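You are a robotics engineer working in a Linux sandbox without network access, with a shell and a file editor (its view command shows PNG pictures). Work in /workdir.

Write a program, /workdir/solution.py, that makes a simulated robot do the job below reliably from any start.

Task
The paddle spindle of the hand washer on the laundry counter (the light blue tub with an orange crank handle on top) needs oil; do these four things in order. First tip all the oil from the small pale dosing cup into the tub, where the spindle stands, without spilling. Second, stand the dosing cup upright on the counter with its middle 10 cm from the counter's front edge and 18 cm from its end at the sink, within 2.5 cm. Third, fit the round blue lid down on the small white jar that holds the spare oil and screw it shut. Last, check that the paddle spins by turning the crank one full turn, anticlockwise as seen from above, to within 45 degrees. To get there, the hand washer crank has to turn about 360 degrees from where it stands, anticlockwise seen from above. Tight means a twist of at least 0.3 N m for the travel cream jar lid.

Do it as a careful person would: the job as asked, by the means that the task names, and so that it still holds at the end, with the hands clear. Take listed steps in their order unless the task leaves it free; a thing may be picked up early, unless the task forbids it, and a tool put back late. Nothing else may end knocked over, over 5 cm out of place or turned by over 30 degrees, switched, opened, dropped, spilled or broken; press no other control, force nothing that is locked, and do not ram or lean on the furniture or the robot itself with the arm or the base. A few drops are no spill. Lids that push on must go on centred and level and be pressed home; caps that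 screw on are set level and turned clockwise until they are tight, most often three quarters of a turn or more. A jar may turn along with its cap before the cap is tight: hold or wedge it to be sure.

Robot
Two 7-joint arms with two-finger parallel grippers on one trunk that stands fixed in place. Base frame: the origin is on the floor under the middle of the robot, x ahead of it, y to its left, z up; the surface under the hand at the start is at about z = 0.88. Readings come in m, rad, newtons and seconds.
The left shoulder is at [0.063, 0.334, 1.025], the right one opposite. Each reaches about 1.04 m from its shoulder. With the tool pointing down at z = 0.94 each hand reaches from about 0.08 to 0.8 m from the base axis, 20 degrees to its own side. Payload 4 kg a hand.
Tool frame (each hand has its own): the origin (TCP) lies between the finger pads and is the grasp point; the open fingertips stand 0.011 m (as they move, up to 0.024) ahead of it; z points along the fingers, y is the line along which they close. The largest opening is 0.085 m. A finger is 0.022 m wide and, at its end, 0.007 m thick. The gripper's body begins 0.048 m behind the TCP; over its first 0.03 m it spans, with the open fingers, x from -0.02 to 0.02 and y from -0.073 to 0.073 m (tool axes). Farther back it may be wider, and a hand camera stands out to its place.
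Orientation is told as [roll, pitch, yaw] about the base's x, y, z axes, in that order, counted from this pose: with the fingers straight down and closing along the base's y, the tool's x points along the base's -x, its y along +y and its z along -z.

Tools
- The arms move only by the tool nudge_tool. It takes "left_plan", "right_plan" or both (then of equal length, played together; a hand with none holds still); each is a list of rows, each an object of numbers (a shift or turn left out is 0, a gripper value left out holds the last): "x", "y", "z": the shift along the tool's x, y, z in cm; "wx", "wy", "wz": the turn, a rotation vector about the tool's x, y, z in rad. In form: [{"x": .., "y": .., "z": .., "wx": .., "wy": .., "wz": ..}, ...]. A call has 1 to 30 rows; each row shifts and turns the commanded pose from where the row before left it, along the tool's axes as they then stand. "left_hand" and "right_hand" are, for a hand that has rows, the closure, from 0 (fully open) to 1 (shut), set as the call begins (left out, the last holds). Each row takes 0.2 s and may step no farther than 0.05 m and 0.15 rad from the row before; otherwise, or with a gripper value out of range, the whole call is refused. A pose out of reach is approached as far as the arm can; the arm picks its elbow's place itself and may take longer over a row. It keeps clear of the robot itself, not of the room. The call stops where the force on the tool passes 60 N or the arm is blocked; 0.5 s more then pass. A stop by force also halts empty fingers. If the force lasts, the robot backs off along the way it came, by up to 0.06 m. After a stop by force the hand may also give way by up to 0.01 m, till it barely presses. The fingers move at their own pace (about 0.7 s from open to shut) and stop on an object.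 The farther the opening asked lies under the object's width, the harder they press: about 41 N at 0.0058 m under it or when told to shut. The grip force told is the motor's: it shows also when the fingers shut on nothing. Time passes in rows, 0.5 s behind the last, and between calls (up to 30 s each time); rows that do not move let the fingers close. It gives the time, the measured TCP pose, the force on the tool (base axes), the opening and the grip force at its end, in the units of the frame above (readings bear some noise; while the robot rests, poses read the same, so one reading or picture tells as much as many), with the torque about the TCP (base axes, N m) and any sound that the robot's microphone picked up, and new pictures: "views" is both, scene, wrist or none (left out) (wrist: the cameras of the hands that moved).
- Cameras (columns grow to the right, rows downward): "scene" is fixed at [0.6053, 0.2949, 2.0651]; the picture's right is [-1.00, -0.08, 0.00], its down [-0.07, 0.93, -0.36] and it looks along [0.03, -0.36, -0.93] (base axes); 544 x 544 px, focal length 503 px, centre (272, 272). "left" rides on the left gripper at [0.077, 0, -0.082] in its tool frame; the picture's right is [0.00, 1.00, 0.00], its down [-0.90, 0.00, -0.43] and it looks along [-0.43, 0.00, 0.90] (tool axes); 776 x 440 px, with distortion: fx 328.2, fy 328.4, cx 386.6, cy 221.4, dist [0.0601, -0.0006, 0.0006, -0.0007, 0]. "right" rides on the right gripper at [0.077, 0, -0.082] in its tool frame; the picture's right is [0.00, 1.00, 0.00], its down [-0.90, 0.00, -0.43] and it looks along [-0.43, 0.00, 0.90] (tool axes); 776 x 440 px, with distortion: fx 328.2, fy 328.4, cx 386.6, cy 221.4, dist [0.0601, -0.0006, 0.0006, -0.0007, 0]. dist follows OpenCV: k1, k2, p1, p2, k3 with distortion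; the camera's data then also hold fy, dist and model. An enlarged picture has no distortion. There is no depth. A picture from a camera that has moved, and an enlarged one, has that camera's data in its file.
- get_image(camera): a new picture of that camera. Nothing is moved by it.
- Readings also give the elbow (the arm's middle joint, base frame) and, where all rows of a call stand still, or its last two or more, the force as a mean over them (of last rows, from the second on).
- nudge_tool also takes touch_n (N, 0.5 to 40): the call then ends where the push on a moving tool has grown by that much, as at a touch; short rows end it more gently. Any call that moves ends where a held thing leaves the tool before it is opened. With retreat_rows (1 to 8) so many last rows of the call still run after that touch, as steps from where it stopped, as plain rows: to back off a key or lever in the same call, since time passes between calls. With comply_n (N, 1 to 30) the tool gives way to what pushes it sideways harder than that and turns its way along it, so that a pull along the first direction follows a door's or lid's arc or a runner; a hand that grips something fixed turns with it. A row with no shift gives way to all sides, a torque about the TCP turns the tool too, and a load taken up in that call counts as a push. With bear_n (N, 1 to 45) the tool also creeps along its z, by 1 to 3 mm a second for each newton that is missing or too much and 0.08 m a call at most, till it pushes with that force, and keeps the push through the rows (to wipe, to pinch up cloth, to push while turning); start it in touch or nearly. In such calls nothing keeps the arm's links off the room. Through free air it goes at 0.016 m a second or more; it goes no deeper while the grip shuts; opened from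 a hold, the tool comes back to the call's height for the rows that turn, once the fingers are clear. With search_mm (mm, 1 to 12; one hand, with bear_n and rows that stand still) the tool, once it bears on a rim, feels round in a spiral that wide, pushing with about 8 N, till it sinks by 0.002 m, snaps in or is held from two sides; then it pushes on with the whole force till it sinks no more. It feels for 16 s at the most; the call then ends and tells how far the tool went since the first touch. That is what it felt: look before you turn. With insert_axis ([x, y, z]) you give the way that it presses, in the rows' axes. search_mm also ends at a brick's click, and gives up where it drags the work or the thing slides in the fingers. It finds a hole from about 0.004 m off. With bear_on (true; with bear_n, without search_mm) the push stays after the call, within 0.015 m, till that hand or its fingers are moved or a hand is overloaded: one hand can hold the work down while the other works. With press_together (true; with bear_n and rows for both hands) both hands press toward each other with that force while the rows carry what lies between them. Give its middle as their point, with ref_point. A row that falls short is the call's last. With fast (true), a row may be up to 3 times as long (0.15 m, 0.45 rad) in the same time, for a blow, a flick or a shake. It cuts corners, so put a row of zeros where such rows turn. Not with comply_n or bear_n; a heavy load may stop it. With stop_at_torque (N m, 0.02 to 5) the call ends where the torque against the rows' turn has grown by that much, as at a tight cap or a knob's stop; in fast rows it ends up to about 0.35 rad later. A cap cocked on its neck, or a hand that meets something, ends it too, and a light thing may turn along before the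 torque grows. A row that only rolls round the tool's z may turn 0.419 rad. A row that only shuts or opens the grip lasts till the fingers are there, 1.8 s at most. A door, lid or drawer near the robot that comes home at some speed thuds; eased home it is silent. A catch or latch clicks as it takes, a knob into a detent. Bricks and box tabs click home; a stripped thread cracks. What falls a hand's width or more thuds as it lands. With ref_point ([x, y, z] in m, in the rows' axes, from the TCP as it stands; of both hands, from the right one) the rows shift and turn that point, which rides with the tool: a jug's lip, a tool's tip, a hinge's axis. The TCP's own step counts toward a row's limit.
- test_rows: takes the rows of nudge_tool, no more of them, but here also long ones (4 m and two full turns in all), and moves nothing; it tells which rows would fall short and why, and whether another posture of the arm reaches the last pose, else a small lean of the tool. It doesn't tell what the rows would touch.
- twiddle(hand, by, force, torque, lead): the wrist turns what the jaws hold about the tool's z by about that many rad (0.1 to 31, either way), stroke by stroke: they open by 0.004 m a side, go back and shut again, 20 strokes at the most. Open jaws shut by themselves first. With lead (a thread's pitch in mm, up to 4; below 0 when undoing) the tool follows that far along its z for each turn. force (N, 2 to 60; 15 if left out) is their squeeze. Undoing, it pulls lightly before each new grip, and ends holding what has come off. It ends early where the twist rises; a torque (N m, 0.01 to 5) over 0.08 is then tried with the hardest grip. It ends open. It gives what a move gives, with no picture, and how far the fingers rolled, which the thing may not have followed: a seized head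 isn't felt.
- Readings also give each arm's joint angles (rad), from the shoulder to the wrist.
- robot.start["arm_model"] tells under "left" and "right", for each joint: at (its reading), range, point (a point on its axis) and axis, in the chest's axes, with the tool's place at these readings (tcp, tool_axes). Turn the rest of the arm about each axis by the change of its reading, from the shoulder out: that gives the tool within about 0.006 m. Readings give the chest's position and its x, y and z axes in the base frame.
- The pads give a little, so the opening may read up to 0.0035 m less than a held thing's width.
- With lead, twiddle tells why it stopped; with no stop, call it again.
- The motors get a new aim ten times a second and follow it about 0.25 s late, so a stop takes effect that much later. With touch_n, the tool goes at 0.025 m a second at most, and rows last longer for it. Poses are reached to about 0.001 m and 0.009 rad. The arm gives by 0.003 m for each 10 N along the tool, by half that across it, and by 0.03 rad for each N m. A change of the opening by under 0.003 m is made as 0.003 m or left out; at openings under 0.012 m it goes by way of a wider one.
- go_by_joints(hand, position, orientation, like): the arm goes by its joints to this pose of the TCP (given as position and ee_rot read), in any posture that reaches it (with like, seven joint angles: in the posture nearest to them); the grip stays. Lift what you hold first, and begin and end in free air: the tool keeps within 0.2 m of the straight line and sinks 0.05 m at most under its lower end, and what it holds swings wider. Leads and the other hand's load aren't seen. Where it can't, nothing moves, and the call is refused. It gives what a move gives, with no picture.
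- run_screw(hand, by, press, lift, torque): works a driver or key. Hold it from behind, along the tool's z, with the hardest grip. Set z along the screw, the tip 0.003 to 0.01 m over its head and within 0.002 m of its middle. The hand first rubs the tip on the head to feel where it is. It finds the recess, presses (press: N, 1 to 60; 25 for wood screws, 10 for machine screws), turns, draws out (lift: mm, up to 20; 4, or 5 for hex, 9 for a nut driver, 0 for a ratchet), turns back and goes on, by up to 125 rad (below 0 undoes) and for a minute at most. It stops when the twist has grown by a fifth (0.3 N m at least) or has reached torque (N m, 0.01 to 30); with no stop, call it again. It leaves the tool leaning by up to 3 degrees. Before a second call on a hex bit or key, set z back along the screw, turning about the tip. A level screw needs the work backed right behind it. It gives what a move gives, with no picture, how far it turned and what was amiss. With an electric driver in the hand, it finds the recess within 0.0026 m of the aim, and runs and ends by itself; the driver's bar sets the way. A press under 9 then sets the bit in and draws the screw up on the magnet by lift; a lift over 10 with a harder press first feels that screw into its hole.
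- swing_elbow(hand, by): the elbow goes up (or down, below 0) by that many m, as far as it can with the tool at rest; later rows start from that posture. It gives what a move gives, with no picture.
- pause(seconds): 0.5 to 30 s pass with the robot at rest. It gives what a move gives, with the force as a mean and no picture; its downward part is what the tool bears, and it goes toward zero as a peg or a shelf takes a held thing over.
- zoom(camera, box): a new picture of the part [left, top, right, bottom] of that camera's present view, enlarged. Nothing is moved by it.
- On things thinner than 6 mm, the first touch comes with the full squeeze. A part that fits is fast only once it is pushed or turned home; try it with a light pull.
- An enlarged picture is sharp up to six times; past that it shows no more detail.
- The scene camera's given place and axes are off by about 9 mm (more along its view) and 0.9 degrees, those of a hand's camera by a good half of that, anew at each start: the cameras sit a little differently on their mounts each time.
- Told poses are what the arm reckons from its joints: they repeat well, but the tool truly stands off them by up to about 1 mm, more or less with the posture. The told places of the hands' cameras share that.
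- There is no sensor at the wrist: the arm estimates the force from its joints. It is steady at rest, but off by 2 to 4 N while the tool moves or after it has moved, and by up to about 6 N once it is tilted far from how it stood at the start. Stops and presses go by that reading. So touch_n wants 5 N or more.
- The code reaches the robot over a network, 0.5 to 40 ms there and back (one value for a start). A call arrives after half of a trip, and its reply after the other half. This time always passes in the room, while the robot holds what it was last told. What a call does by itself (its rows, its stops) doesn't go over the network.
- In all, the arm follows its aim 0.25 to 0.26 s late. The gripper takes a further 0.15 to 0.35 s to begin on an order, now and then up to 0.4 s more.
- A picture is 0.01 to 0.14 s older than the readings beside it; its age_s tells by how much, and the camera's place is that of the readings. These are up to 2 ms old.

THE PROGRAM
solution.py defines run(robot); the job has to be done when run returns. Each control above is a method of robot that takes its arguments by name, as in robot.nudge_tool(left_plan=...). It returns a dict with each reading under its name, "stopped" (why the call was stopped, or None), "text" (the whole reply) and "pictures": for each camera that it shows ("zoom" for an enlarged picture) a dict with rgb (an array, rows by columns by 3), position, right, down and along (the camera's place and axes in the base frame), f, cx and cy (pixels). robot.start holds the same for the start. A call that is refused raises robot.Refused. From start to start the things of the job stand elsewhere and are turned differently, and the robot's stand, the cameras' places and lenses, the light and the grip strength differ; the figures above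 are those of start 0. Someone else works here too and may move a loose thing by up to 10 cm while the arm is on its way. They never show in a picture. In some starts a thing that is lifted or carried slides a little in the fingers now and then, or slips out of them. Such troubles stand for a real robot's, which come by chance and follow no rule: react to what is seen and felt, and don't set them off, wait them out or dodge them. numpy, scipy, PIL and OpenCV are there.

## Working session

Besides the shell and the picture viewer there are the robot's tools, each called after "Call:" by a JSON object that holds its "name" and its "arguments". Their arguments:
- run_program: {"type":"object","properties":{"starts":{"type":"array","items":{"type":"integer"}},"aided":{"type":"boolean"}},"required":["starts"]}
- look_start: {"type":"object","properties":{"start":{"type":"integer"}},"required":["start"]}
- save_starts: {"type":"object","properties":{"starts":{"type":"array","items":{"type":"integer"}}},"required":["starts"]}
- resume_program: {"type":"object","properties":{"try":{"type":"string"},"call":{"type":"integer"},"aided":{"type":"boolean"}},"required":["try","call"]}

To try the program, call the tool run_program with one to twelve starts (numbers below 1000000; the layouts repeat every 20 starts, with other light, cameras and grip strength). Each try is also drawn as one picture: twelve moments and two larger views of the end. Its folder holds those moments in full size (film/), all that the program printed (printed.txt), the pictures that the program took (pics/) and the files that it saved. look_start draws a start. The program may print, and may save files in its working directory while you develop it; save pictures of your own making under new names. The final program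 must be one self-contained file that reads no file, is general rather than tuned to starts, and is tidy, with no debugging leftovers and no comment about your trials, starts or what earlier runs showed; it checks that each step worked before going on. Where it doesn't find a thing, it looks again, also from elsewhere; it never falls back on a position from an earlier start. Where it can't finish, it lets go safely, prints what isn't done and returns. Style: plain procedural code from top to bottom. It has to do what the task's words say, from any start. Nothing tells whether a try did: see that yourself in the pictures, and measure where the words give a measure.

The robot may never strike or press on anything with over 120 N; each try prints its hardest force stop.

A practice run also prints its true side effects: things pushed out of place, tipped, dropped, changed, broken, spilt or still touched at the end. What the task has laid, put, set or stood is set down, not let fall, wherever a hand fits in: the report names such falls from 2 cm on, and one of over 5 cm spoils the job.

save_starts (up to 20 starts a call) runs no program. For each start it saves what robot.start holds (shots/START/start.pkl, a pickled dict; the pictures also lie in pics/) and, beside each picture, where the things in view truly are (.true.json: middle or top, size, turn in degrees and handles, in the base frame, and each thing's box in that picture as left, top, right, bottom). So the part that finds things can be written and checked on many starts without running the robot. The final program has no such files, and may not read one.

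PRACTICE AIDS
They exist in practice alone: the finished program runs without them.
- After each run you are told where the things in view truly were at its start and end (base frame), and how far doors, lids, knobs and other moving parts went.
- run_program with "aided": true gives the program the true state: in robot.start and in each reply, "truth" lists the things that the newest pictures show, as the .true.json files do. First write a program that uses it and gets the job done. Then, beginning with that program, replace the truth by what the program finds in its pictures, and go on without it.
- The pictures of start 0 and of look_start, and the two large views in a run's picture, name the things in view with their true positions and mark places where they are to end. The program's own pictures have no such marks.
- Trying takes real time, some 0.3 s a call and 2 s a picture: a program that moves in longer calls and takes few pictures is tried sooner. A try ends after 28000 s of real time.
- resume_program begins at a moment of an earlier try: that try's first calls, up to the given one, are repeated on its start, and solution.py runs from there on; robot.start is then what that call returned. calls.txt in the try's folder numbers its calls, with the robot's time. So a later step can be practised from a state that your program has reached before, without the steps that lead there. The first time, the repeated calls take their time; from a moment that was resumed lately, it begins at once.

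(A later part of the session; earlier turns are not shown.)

```bash
cd /workdir; cp dev/main.py solution.py; grep "out of reach\|Stuck\|MOVED" runs/098_start243/log.txt | sed 's/F \[[^]]*\] M \[[^]]*\]//' | cut -c1-200 | tail -22
```

```text
   MOVED dosing cup [0.38, -0.189, 0.908] -> [0.48, -0.312, 0.927] 85
   MOVED dosing cup [0.48, -0.312, 0.927] -> [0.48, -0.312, 0.905] 85
19 take:686 l t150.8 [0.3766, -0.1665, 0.9987] q [0.4,0.5,-0.3,1.9,-1.5,0.6,2.1]  w 0.0853 0.1 {hand: left, by: 0.2} left hand out of reach, approached as far as the arm can: row 1
19 take:686 r t150.8 [0.4493, -0.4993, 1.2507] q [-0.8,0.2,0.2,1.4,-0.9,1.7,1.6]  w 0.0853 0.1 {hand: left, by: 0.2} left hand out of reach, approached as far as the arm can: row 1
28 take:686 l t165.9 [0.3416, -0.3832, 0.9997] q [0.9,0.8,-0.1,1.3,-1.1,0.6,1.6]  w 0.0853 0.1 {hand: left, by: 0.2} left hand out of reach, approached as far as the arm can: row 1
28 take:686 r t165.9 [0.4493, -0.4994, 1.2506] q [-0.8,0.2,0.2,1.4,-0.9,1.7,1.6]  w 0.0853 0.0 {hand: left, by: 0.2} left hand out of reach, approached as far as the arm can: row 1
37 take:686 l t180.3 [0.341, -0.3851, 0.9994] q [0.9,0.8,-0.1,1.3,-1.2,0.6,1.6]  w 0.0853 0.0 {hand: left, by: 0.2} left hand out of reach, approached as far as the arm can: row 1
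37 take:686 r t180.3 [0.4493, -0.4994, 1.2506] q [-0.8,0.2,0.2,1.4,-0.9,1.7,1.6]  w 0.0853 0.1 {hand: left, by: 0.2} left hand out of reach, approached as far as the arm can: row 1
46 take:686 l t194.7 [0.3427, -0.3834, 0.9996] q [0.9,0.8,-0.0,1.3,-1.2,0.6,1.6]  w 0.0853 0.1 {hand: left, by: 0.2} left hand out of reach, approached as far as the arm can: row 1
46 take:686 r t194.7 [0.4493, -0.4994, 1.2506] q [-0.8,0.2,0.2,1.4,-0.9,1.7,1.6]  w 0.0853 0.1 {hand: left, by: 0.2} left hand out of reach, approached as far as the arm can: row 1
55 take:686 l t209.3 [0.3414, -0.3863, 1.0003] q [1.0,0.8,0.0,1.3,-1.2,0.7,1.6]  w 0.0853 0.1 {hand: left, by: 0.2} left hand out of reach, approached as far as the arm can: row 1
55 take:686 r t209.3 [0.4493, -0.4994, 1.2506] q [-0.8,0.2,0.2,1.4,-0.9,1.7,1.6]  w 0.0853 0.1 {hand: left, by: 0.2} left hand out of reach, approached as far as the arm can: row 1
64 take:686 l t224.0 [0.3418, -0.3829, 0.9996] q [1.0,0.8,0.0,1.3,-1.2,0.7,1.6]  w 0.0853 0.1 {hand: left, by: 0.2} left hand out of reach, approached as far as the arm can: row 1
64 take:686 r t224.0 [0.4493, -0.4994, 1.2506] q [-0.8,0.2,0.2,1.4,-0.9,1.7,1.6]  w 0.0853 0.0 {hand: left, by: 0.2} left hand out of reach, approached as far as the arm can: row 1
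73 take:686 l t238.7 [0.343, -0.3841, 1.0] q [1.0,0.8,0.1,1.3,-1.2,0.7,1.6]  w 0.0853 0.0 {hand: left, by: 0.2} left hand out of reach, approached as far as the arm can: row 1
73 take:686 r t238.7 [0.4493, -0.4994, 1.2506] q [-0.8,0.2,0.2,1.4,-0.9,1.7,1.6]  w 0.0853 0.1 {hand: left, by: 0.2} left hand out of reach, approached as far as the arm can: row 1
82 take:686 l t253.4 [0.3427, -0.3837, 1.0002] q [1.0,0.8,0.1,1.3,-1.3,0.7,1.7]  w 0.0853 0.0 {hand: left, by: 0.2} left hand out of reach, approached as far as the arm can: row 1
82 take:686 r t253.4 [0.4493, -0.4994, 1.2506] q [-0.8,0.2,0.2,1.4,-0.9,1.7,1.6]  w 0.0853 0.1 {hand: left, by: 0.2} left hand out of reach, approached as far as the arm can: row 1
    raise Stuck(f"the {kind} couldn't be gripped")
<run_path>.Stuck: the cup couldn't be gripped
```

```bash
cd /workdir; grep -n "find_ring cup\|fit_ring cup" runs/098_start243/log.txt | head -8 | cut -c1-160; grep "take:" runs/098_start243/log.txt | sed -n 14,24p | cut -c1-200; python3 - <<'E'
from PIL import Image
import glob
fs=sorted(glob.glob('runs/098_start243/pics/*left.png'))[:2]
W=Image.new('RGB',(1552,440))
for i,f in enumerate(fs): W.paste(Image.open(f).convert('RGB'),(i*776,0))
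W.resize((1164,330)).save('dev/false_cup.png')
E
```

```text
29:  > find_ring cup None  0.1s
32:  > find_ring cup [ 0.338 -0.406  0.935] ERR [-137.  -93.] 0.5s
35:  > find_ring cup [ 0.338 -0.406  0.935] ERR [-137.  -93.] 0.6s
44:  > find_ring cup None  0.1s
47:  > find_ring cup [ 0.338 -0.408  0.935] ERR [-137.  -95.] 0.2s
50:  > find_ring cup [ 0.338 -0.408  0.935] ERR [-137.  -95.] 0.4s
59:  > find_ring cup None  0.1s
62:  > find_ring cup [ 0.338 -0.406  0.935] ERR [-137.  -93.] 0.2s
37 take:686 r t180.3 [0.4493, -0.4994, 1.2506] q [-0.8,0.2,0.2,1.4,-0.9,1.7,1.6] F [0.0, -1.2, -2.7] M [0.35, -0.21, 0.09] w 0.0853 0.1 {hand: left, by: 0.2} left hand out of reach, approached as far 
39 take:687 l t181.8 [0.341, -0.3851, 0.9993] q [0.9,0.8,-0.1,1.3,-1.2,0.6,1.6] F [-1.5, 0.9, 2.3] M [0.38, -0.19, 0.25] w 0.0853 0.0 {left: 1, views: wrist} 
44 take:681 l t190.3 [0.5201, -0.0404, 1.1795] q [1.0,0.6,0.7,0.8,-0.4,1.6,0.2] F [-1.2, 0.4, 0.0] M [-0.02, -0.2, 0.04] w 0.0853 0.0 {left: 1, left_hand: 0.0} 
45 take:685 l t193.8 [0.3427, -0.3836, 1.0004] q [0.9,0.8,-0.0,1.3,-1.2,0.6,1.6] F [-1.0, 0.7, 1.8] M [0.39, -0.16, 0.2] w 0.0853 0.0 {left: 15} 
46 take:686 l t194.7 [0.3427, -0.3834, 0.9996] q [0.9,0.8,-0.0,1.3,-1.2,0.6,1.6] F [-1.4, -0.1, 1.2] M [0.39, -0.17, 0.25] w 0.0853 0.1 {hand: left, by: 0.2} left hand out of reach, approached as far 
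46 take:686 r t194.7 [0.4493, -0.4994, 1.2506] q [-0.8,0.2,0.2,1.4,-0.9,1.7,1.6] F [-0.3, -2.5, -1.4] M [0.45, 0.13, 0.25] w 0.0853 0.1 {hand: left, by: 0.2} left hand out of reach, approached as far 
48 take:687 l t196.2 [0.3427, -0.3833, 0.9997] q [0.9,0.8,-0.0,1.3,-1.2,0.6,1.6] F [-1.4, -0.1, 1.2] M [0.4, -0.18, 0.25] w 0.0853 0.0 {left: 1, views: wrist} 
53 take:681 l t204.9 [0.5199, -0.0393, 1.181] q [1.0,0.6,0.7,0.8,-0.4,1.6,0.2] F [-1.1, -0.9, 0.2] M [0.21, -0.18, 0.15] w 0.0853 0.0 {left: 1, left_hand: 0.0} 
54 take:685 l t208.5 [0.3418, -0.3863, 1.0005] q [1.0,0.8,0.0,1.3,-1.2,0.7,1.6] F [-1.1, -0.1, 2.1] M [0.4, -0.17, 0.19] w 0.0853 0.0 {left: 15} 
55 take:686 l t209.3 [0.3414, -0.3863, 1.0003] q [1.0,0.8,0.0,1.3,-1.2,0.7,1.6] F [-0.6, 0.3, 2.0] M [0.38, -0.14, 0.13] w 0.0853 0.1 {hand: left, by: 0.2} left hand out of reach, approached as far as
55 take:686 r t209.3 [0.4493, -0.4994, 1.2506] q [-0.8,0.2,0.2,1.4,-0.9,1.7,1.6] F [-0.7, -1.2, -1.7] M [0.39, -0.02, 0.15] w 0.0853 0.1 {hand: left, by: 0.2} left hand out of reach, approached as far
```

View /workdir/dev/false_cup.png

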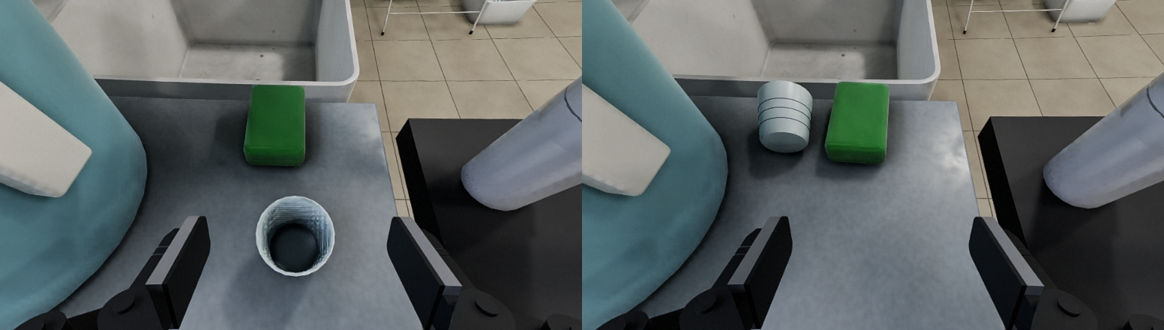

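```bash
cd /workdir; ls dev | head -80; md5sum solution.py dev/main*.py; wc -l dev/main_v8.py
```

```text
base.py
c1.py
check_end.py
check_end2.py
cups_after.png
cups_cmp.png
cups_exp.png
data.py
ds.py
e1.py
e10.py
e11.py
e12.py
e13.py
e2.py
e3.py
e4.py
e5.py
e6.py
e7.py
e8.py
e9.py
exp_cycle.py
exp_cycle2.py
exp_cycle3.py
exp_film.py
exp_full.py
exp_hold.py
exp_right.py
exp_sheet.py
exp_slip.py
exp_slow.py
exp_tight.py
fake.py
false_cup.png
fitik.py
h242.py
h243.py
head.py
jaw.py
k2.py
kin.py
lg.sh
lid.py
log.py
ly.py
ly2.py
ly3.py
lying.png
lying_views.png
main.py
main_v1.py
main_v2.py
main_v3.py
main_v4.py
main_v5.py
main_v6.py
main_v7.py
main_v8.py
mont.py
mounts.pkl
oil_stats.py
oil_stats2.py
plan.py
pull.sh
rect.py
see.py
show.sh
sim.py
slip237.png
slip242.png
t1.py
t2.py
t3.py
t4.py
t5.py
t6.py
t7.py
t8.py
t9.py
8daa49b1f7a360e72b8a9a38071c8b27  solution.py
8daa49b1f7a360e72b8a9a38071c8b27  dev/main.py
73ddecfae6e2d0a71859f9d044ff24c8  dev/main_v1.py
9e71b0d6d2d9820341e9d8858b81d05f  dev/main_v2.py
055c980784e42b3534a2f2fb45b0fb42  dev/main_v3.py
0433af28a30dd7938958dd0775dfd130  dev/main_v4.py
2be338a5a24f25edf5fe97c16012b1b0  dev/main_v5.py
c1a36e162985a2e0c30adc37b6a8f431  dev/main_v6.py
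8daa49b1f7a360e72b8a9a38071c8b27  dev/main_v7.py
350dfc85a52b6b3dd8a4a60f1658c1f9  dev/main_v8.py
1027 dev/main_v8.py
```

```bash
cd /workdir; sed -n 1,420p dev/main_v8.py
```

```text
"""Oils the hand washer, stands the dosing cup, screws the jar shut and turns the crank once.

The left hand carries the cup and the lid; the right hand holds the jar and turns the crank.
Everything is found with the hand cameras. Lengths are in m, angles in degrees.
"""
import itertools

import cv2
import numpy as np
from scipy.ndimage import gaussian_filter1d
from scipy.optimize import least_squares
from scipy.signal import fftconvolve, find_peaks
from scipy.spatial.transform import Rotation

UP = np.array([0.0, 0.0, 1.0])
COUNTER = 0.88
SHOULDER = {"left": np.array([0.063, 0.334, 1.025]), "right": np.array([0.063, -0.334, 1.025])}
HAND_LENGTH = 0.3095  # from the wrist's middle to the TCP
CRANK_RADIUS = 0.063
SEATED_LID = 0.931
LYING_CUP = 0.905  # height of its middle when it has toppled

# Round things: height of the top, outer and inner radius there, least score that counts as found.
RIMS = {"cup": (0.935, 0.028, 0.0252, 0.42), "jar": (0.927, 0.026, 0.0218, 0.42),
        "lid": (0.892, 0.0283, None, 0.6), "tub": (1.04, 0.1295, 0.1262, 0.27)}
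# How the left hand takes them: height of the TCP, leans in order of liking, roll, opening before.
GRASPS = {"cup": (0.910, (55, 45, 38), 0, 0.085), "lid": (0.902, (0,), -126, 0.075)}
# The hand and the wrist as balls (x, y, z, radius) in the tool frame.
HAND = np.array(
    [[0, side * y, z, r] for side in (-1, 1)
     for y, z, r in ((0.036, 0.006, 0.014), (0.042, -0.018, 0.017), (0.052, -0.042, 0.021), (0.048, -0.07, 0.024))]
    + [[0, 0, -0.075, 0.027], [-0.038, 0, -0.095, 0.027], [0.081, 0, -0.094, 0.023]]
    + [[0.055, 0.025, -0.15, 0.025], [0.055, -0.025, -0.15, 0.025], [0, 0, -0.29, 0.06]]
    + [[0, 0, -z, 0.04] for z in (0.125, 0.155, 0.185, 0.215, 0.245)])
# Places to look from, for the left and the right hand: x, y, z, heading, lean, roll.
SURVEY = [((0.40, 0.20, 1.22, 0, 0, 90), (0.36, -0.20, 1.25, 0, 0, -90)),
          ((0.52, 0.18, 1.15, -20, 0, 0), (0.45, -0.18, 1.25, 20, 0, 0)),
          ((0.40, 0.24, 1.12, -10, 25, 0), (0.40, -0.12, 1.25, 35, 25, 0)),
          ((0.46, 0.10, 1.22, -30, 50, 0), (0.46, -0.27, 1.28, 10, 40, 0)),
          ((0.38, 0.34, 1.20, 0, 20, 0), (0.30, -0.30, 1.20, 0, 20, 0))]
SECOND_SURVEY = [((0.50, 0.36, 1.25, 0, 30, 0), (0.40, 0.02, 1.25, 40, 10, 0)),
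                 ((0.40, 0.05, 1.25, -35, 20, 0), (0.50, -0.32, 1.33, 0, 35, 0)),
                 ((0.32, 0.20, 1.22, -20, 15, 0), (0.36, -0.42, 1.22, 0, 10, 0))]
LOOKOUTS = [(0.38, -0.14), (0.52, -0.04), (0.36, 0.10), (0.52, 0.22), (0.36, 0.34)]
REST = {"left": (0.50, 0.42, 1.16, 10, 0, -45), "right": (0.45, -0.50, 1.25, 40, 50, 0)}
# Postures as a pose in free air and its joint angles: the plain one, and one with the wrist bent back for low grips.
PLAIN = {"left": ((0.58, 0.10, 1.24, -25, 25, 0), [0.4, 0.3, 0, 1.0, 0, 1.4, 0]),
         "right": ((0.58, -0.28, 1.28, 6, 30, 0), [0.1, 0.2, 0, 1.1, 0, 1.3, 0])}
BENT_BACK = {"left": ((0.63, 0.09, 1.43, -23, 94, 0), [0.4, 0, 0, 1.7, 0, -0.2, 0]),
             "right": ((0.68, -0.27, 1.43, 6, 94, 0), [0.1, 0, 0, 1.7, 0, -0.2, 0])}

NOW = {}    # the newest readings
MOUNT = {}  # each camera's offset from its TCP and its turn, in the camera's told axes
PLACE = {}  # where the things were last seen
HELD = {}   # what the left hand carries, and the lean of its grip


class Stuck(Exception):
    """A step can't be finished."""


class Slipped(Stuck):
    """The carried thing has left the fingers."""


class Lost(Stuck):
    """A thing doesn't stand anywhere in sight."""


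# ---------------------------------------------------------------- geometry

def pose(hand):
    turn = Rotation.from_euler("xyz", NOW[hand + "_ee_rot"]).as_matrix()
    return np.array(NOW[hand + "_position"]), turn @ np.diag([-1.0, 1.0, -1.0])


def aim(heading, lean=0.0, roll=0.0):
    """Tool axes with the fingers leaning from straight down toward a heading, the camera on top."""
    return Rotation.from_euler("ZYZ", [heading, 180 - lean, 180 + roll], degrees=True).as_matrix()


def station(x, y, z, heading, lean, roll):
    return np.array([x, y, z]), aim(heading, lean, roll)


def way(heading):
    angle = np.radians(heading)
    return np.stack([np.cos(angle), np.sin(angle), 0 * angle], axis=-1)


def bearing(a, b):
    return np.degrees(np.arctan2(b[1] - a[1], b[0] - a[0]))


def at(p, z):
    return np.array([p[0], p[1], z])


def apart(a, b):
    return np.hypot(a[0] - b[0], a[1] - b[1])


def swung(p, R, centre, angle):
    """The pose turned anticlockwise about the upright axis through a centre."""
    turn = Rotation.from_euler("z", angle, degrees=True).as_matrix()
    return centre + turn @ (p - centre), turn @ R


def subdivide(poses, step=0.04, turn=0.13):
    fine = [poses[0]]
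    for (p0, R0), (p1, R1) in zip(poses, poses[1:]):
        w = Rotation.from_matrix(R0.T @ R1).as_rotvec()
        n = int(max(np.linalg.norm(p1 - p0) / step, np.linalg.norm(w) / turn)) + 1
        fine += [(p0 + (p1 - p0) * i / n, R0 @ Rotation.from_rotvec(w * i / n).as_matrix()) for i in range(1, n + 1)]
    return fine


# ---------------------------------------------------------------- planning

def washer_top():
    """Bridge, crank and handle as upright cylinders (x, y, radius, top)."""
    tub, bridge, crank = PLACE["tub"][:2], way(PLACE["bridge"])[:2], way(PLACE["crank"])[:2]
    return np.array([[*(tub + s * bridge), 0.02, 1.082] for s in np.arange(0, 0.13, 0.015)]
                    + [[*(tub + s * crank), 0.017, 1.098] for s in np.arange(0, 0.07, 0.015)]
                    + [[*(tub + CRANK_RADIUS * crank), 0.013, 1.15]])


def obstacles(*without):
    """The washer, the small things, the robot's trunk and the window sill as upright cylinders."""
    sill = PLACE["corner"] + 10.55 * way(PLACE["inward"])
    posts = [[*PLACE[kind][:2], RIMS[kind][1], PLACE[kind][2]] for kind in RIMS if kind not in (*without, *HELD)]
    return np.vstack([washer_top(), posts, [-0.06, 0, 0.08, 2.0], [*sill[:2], 10, 1.235]])


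def clearance(balls, p, R, posts):
    centres = p + balls[:, :3] @ R.T
    beside = np.linalg.norm(centres[:, None, :2] - posts[:, :2], axis=2) - posts[:, 2]
    above = centres[:, None, 2] - posts[:, 3]
    return (np.hypot(beside.clip(0), above.clip(0)) - balls[:, 3:]).min()


def wrist(p, R):
    return p - HAND_LENGTH * R[:, 2]


def stretch(hand, p, R):
    return np.linalg.norm(wrist(p, R) - SHOULDER[hand])


def free_grip(hand, tcp, leans, roll, room, posts):
    """Heading and lean of a grip that is clear of the obstacles and leaves the wrist some room from the shoulder.

    A grip from the side keeps the wrist bent, as a straight one flips over on the way.
    """
    outward = bearing(SHOULDER[hand], tcp)
    choices = []
    for off, lean in itertools.product(range(-100, 101, 5), leans):
        R = aim(outward + off, lean, roll)
        cramped = max(0, room - apart(wrist(tcp, R), SHOULDER[hand]))
        short = max(0, stretch(hand, tcp + 0.06 * UP, R) - 0.72, cramped - 0.06)
        tight = max(0, 0.035 - clearance(HAND, tcp, R, posts))
        if abs(roll - off) < 160 and (lean == 0 or abs(off) >= 30 or hand == "right"):
            cost = abs(off) + 2 * abs(lean - leans[0]) + 1500 * cramped + 20000 * short + 4000 * tight
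            choices.append((cost, outward + off, lean))
    return min(choices)[1:]


def tipping_path(spot, heading, side, posts):
    """Poses that tip the held cup to one side with its lip over a spot, as low as the washer allows."""
    lean = HELD["cup"]
    axis = aim(0, lean).T @ UP
    rim = (RIMS["cup"][0] - GRASPS["cup"][0]) * axis
    balls = np.vstack([HAND, [*(rim - 0.012 * axis), 0.03], [*(rim - 0.04 * axis), 0.027]])
    poses, heights = [], []
    for share in np.linspace(0, 1, 11):
        R = aim(heading, lean + share * (121 - 1.6 * lean), side * share * 137)
        mouth = R @ axis
        lip = mouth * mouth[2] - UP + max(0, 0.5 - 2 * share) * side * way(heading - 90)
        p = spot - R @ rim - RIMS["cup"][2] * lip / np.linalg.norm(lip)
        poses.append((p, R))
        clear = (z for z in np.arange(1.09, 1.3, 0.01) if clearance(balls, p + z * UP, R, posts) > 0.018)
        heights.append(next(clear, 1.3))
    return [(p + max(heights[max(0, i - 1):i + 2]) * UP, R) for i, (p, R) in enumerate(poses)]


def plan_pour():
    """The lowest tipping path whose stream misses the bridge, the crank and the tub's wall."""
    tub, top, posts = at(PLACE["tub"], 0), washer_top(), obstacles()
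    best, least = None, np.inf
    for angle, off, side in itertools.product(range(0, 360, 15), (30, 20), (-1, 1)):
        spot = tub + 0.06 * way(angle)
        heading = bearing(SHOULDER["left"], spot) + side * off
        gap = min(min(0.11 - apart(p, tub), (apart(p, top.T) - top[:, 2]).min())
                  for p in (spot, spot + 0.02 * side * way(heading - 90)))
        if gap < 0.025:
            continue
        path = tipping_path(spot, heading, side, posts)
        beyond = max(0, max(stretch("left", p, R) for p, R in path) - 0.70)
        cost = np.mean([p[2] for p, _ in path[4:9]]) - 2 * min(gap, 0.04) - 0.001 * off + 10 * beyond
        if cost < least:
            best, least = path, cost
    return best


# ---------------------------------------------------------------- moving

def send(robot, **arguments):
    """One call of the arms; tells why it was stopped, if it was."""
    NOW.update(robot.nudge_tool(**arguments))
    if HELD and (NOW["left_width"] < 0.035 or "left the tool" in str(NOW["stopped"])):
        kind, _ = HELD.popitem()
        PLACE[kind] = at(NOW["left_position"], RIMS[kind][0])
        raise Slipped(f"the {kind} slipped out of the fingers")
    return NOW["stopped"]


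def move(robot, paths, step=0.04, turn=0.13, **options):
    """Takes each hand through its poses; tells why it was stopped, if it was."""
    plans = {}
    for hand, poses in paths.items():
        fine = subdivide([pose(hand), *poses], step, turn)
        rows = [(*(100 * R0.T @ (p1 - p0)), *Rotation.from_matrix(R0.T @ R1).as_rotvec())
                for (p0, R0), (p1, R1) in zip(fine, fine[1:])]
        plans[hand + "_plan"] = [dict(zip(("x", "y", "z", "wx", "wy", "wz"), map(float, row))) for row in rows]
    length = max(map(len, plans.values()))
    for first in range(0, length, 30):
        part = {name: (rows + [{}] * (length - len(rows)))[first:first + 30] for name, rows in plans.items()}
        if send(robot, **part, **options):
            break
    return NOW["stopped"]


def go(robot, hand, poses, step=0.04, turn=0.13):
    """A move through free air that has to arrive."""
    for _ in range(3):
        if move(robot, {hand: poses}, step, turn):
            raise Stuck(f"the {hand} arm was stopped: {NOW['stopped']}")
        poses = poses[-1:]
        p, R = pose(hand)
        if np.linalg.norm(p - poses[0][0]) < 0.004 and Rotation.from_matrix(R.T @ poses[0][1]).magnitude() < 0.05:
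            return
    raise Stuck(f"the {hand} arm doesn't reach {np.round(poses[0][0], 2)}")


def arc(hand, start, end):
    """Poses from one to another on which the wrist goes round the shoulder instead of cutting close by it."""
    turn = Rotation.from_matrix(start[1].T @ end[1]).as_rotvec()
    first, last = (at(wrist(*each) - SHOULDER[hand], 0) for each in (start, end))
    poses = []
    for share in np.linspace(0, 1, 7):
        R = start[1] @ Rotation.from_rotvec(share * turn).as_matrix()
        out = first + share * (last - first)
        out *= np.interp(share, (0, 1), np.linalg.norm([first, last], axis=1)) / np.linalg.norm(out)
        height = start[0][2] + share * (end[0][2] - start[0][2])
        poses.append((at(SHOULDER[hand] + out + HAND_LENGTH * R[:, 2], height), R))
    return poses


def crossing(hand, p, R, lowest=0.99):
    """The way to a pose: up as far as the things on the counter ask, across and down."""
    p0, R0 = pose(hand)
    posts = obstacles()
    balls, posts = np.vstack([HAND, [0, 0, 0, 0.04]]), posts[posts[:, 3] < 1.2]
    ends = (at(p0, max(p0[2], lowest)), R0), (p, R)
    needed = min(0.015, *(clearance(balls, *each, posts) - 0.002 for each in ends))
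    for floor in lowest + np.arange(0, 0.25, 0.02):
        poses = arc(hand, (at(p0, max(p0[2], floor)), R0), (at(p, max(p[2], floor)), R))
        if all(clearance(balls, *each, posts) > needed for each in subdivide(poses)):
            break
    return poses + [(p, R)]


def travel(robot, hand, p, R, lowest=0.99, step=0.04):
    go(robot, hand, crossing(hand, p, R, lowest), step)


def by_joints(robot, hand, posture):
    """Takes up a posture; tells whether the arm found a way to it."""
    place, joints = posture[hand]
    p, R = station(*place)
    turn = Rotation.from_matrix(R @ np.diag([-1.0, 1.0, -1.0])).as_euler("xyz")
    try:
        NOW.update(robot.go_by_joints(hand=hand, position=p.tolist(), orientation=turn.tolist(), like=joints))
    except robot.Refused:
        return False
    return True


def straighten(robot, hand, posture=PLAIN):
    """Long moves let the elbow sink and wind the wrist up; this brings the arm into a known posture."""
    for _ in range(2):
        nearest = BENT_BACK if NOW[hand + "_joint angles"][5] < 0 else PLAIN
        move(robot, {hand: crossing(hand, *station(*nearest[hand][0]))})
        if NOW["stopped"] or pose(hand)[0][2] < 1.2:
            raise Stuck(f"the {hand} arm doesn't get clear of the counter")
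        if by_joints(robot, hand, nearest) and (nearest is posture or by_joints(robot, hand, posture)):
            return


def rise(robot, hand, by):
    p, R = pose(hand)
    go(robot, hand, [(p + by * UP, R)], step=0.02)


def back_off(robot, hand, by):
    p, R = pose(hand)
    go(robot, hand, [(p - by * R[:, 2], R)], step=0.02)


def grip(robot, hand, width):
    """Sets the opening and tells what it then reads."""
    send(robot, **{hand + "_plan": [{}], hand + "_hand": 1 - width / 0.085})
    return NOW[hand + "_width"]


def release(robot, width):
    HELD.clear()
    grip(robot, "left", width)


# ---------------------------------------------------------------- seeing

def view_of(hand):
    picture = NOW["pictures"][hand]
    axes = np.column_stack([picture["right"], picture["down"], picture["along"]])
    return dict(picture, hand=hand, tcp=pose(hand)[0], axes=axes, rgb=picture["rgb"].astype(np.float32))


def look(robot, *hands):
    send(robot, **{hand + "_plan": [{}] for hand in hands}, views="wrist")
    return [view_of(hand) for hand in hands]


def camera(view, mounts=MOUNT):
    mount = mounts[view["hand"]]
    return view["tcp"] + view["axes"] @ mount[:3], view["axes"] @ Rotation.from_rotvec(mount[3:]).as_matrix()


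def sample(view, points):
    """The colours that a view shows at a table of points, and which of them it sees beside its fingers."""
    origin, axes = camera(view)
    x, y, z = np.moveaxis(((points - origin) @ axes).astype(np.float32), -1, 0)
    ray = (x + 1j * y) / z.clip(1e-3)
    r2 = (ray.real ** 2 + ray.imag ** 2).clip(0, 4)
    k1, k2, p1, p2 = map(float, view["dist"][:4])
    ray = ray * (1 + k1 * r2 + k2 * r2 ** 2 + ray * (p2 - 1j * p1)) + 2 * r2 * (p2 + 1j * p1)
    u = (view["cx"] - 0.5 + view["f"] * ray.real).clip(-9, 9999).astype(np.float32)
    v = (view["cy"] - 0.5 + view["fy"] * ray.imag).clip(-9, 9999).astype(np.float32)
    height, width = view["rgb"].shape[:2]
    aside = abs(u - view["cx"])
    fingers = (aside > 105) & (v > view["cy"] + 35 + 0.45 * (aside - 140).clip(0))
    seen = (r2 < 4) & (u > 1) & (u < width - 2) & (v > 1) & (v < height - 10) & ~fingers
    return cv2.remap(view["rgb"], u, v, cv2.INTER_LINEAR, borderMode=cv2.BORDER_REPLICATE), seen


def grid(low, high, z, step):
    x, y = np.meshgrid(np.arange(low[0], high[0], step), np.arange(low[1], high[1], step), indexing="ij")
    return np.dstack([x, y, np.full_like(x, z)])


def tie_points(views, height, step=0.002, half=8, reach=9):
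    """Spots on the counter that two views both show: the views' numbers and where each puts the spot."""
    points = grid((0.2, -0.45), (0.8, 0.7), height, step)
    plans, usable, ties = [], [], []
    for view in views:
        rgb, seen = sample(view, points)
        plans.append(cv2.GaussianBlur(rgb.mean(2), (0, 0), 0.8))
        usable.append(cv2.erode(seen.astype(np.uint8), np.ones((19, 19))))
    wide = half + reach
    for i, j in itertools.combinations(range(len(views)), 2):
        shared = np.pad((usable[i] & usable[j])[wide:-wide, wide:-wide], wide)
        corners = cv2.goodFeaturesToTrack(plans[i], 80, 0.02, 7, mask=shared, blockSize=7)
        for c, r in [] if corners is None else corners[:, 0].astype(int):
            match = cv2.matchTemplate(plans[j][r - wide:r + wide + 1, c - wide:c + wide + 1],
                                      plans[i][r - half:r + half + 1, c - half:c + half + 1], cv2.TM_CCOEFF_NORMED)
            a, b = np.unravel_index(match.argmax(), match.shape)
            if match[a, b] < 0.93 or min(a, b) == 0 or max(a, b) == 2 * reach:
                continue
            m = match[a - 1:a + 2, b - 1:b + 2]
            skew = (m[0, 2] + m[2, 0] - m[0, 0] - m[2, 2]) / 4
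            bend = np.array([[2 * m[1, 1] - m[0, 1] - m[2, 1], skew], [skew, 2 * m[1, 1] - m[1, 0] - m[1, 2]]])
            if np.linalg.eigvalsh(bend)[0] > 0.01:
                shift = np.linalg.solve(2 * bend, [m[2, 1] - m[0, 1], m[1, 2] - m[1, 0]]) + [a - reach, b - reach]
                ties.append((i, j, points[r, c], points[r, c] + at(shift * step, 0)))
    return ties


def calibrate(views):
    """Corrects the cameras' mounts so that the views agree on the flat things on the counter."""
    height = COUNTER + 0.003
    ties = tie_points(views, height)
    if len(ties) < 60:
        return False
    first, second, spot_first, spot_second = map(np.array, zip(*ties))
    origins, axes = map(np.array, zip(*map(camera, views)))
    rays = [(n, np.einsum("nji,nj->ni", axes[n], spot - origins[n]))
            for n, spot in ((first, spot_first), (second, spot_second))]
    told = np.r_[MOUNT["left"], MOUNT["right"]]

    def misfit(x):
        origins, axes = map(np.array, zip(*(camera(view, {"left": x[:6], "right": x[6:]}) for view in views)))
        slants, spots = [], []
        for n, ray in rays:
            dx, dy, dz = np.einsum("nij,nj->in", axes[n], ray)
            slants.append((dx + 1j * dy) / -dz)
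            spots.append(origins[n, 0] + 1j * origins[n, 1] + slants[-1] * (origins[n, 2] - height))
        parallax = slants[0] - slants[1]
        gap = (spots[0] - spots[1]) * abs(parallax) / parallax
        return np.r_[gap.imag / 0.0003, gap.real / np.hypot(0.0003, 0.001 * abs(parallax)),
                     (x - told) / np.tile(np.repeat([0.006, 0.012], 3), 2)]

    x = told
    for loss in ("soft_l1", "cauchy"):
        x = least_squares(misfit, x, loss=loss, x_scale=0.003).x
    MOUNT.update(left=x[:6], right=x[6:])
    return True


def shade(kind, rgb):
    """A value that is high on a thing's top: blueness for the lid, brightness for the pale rims."""
```

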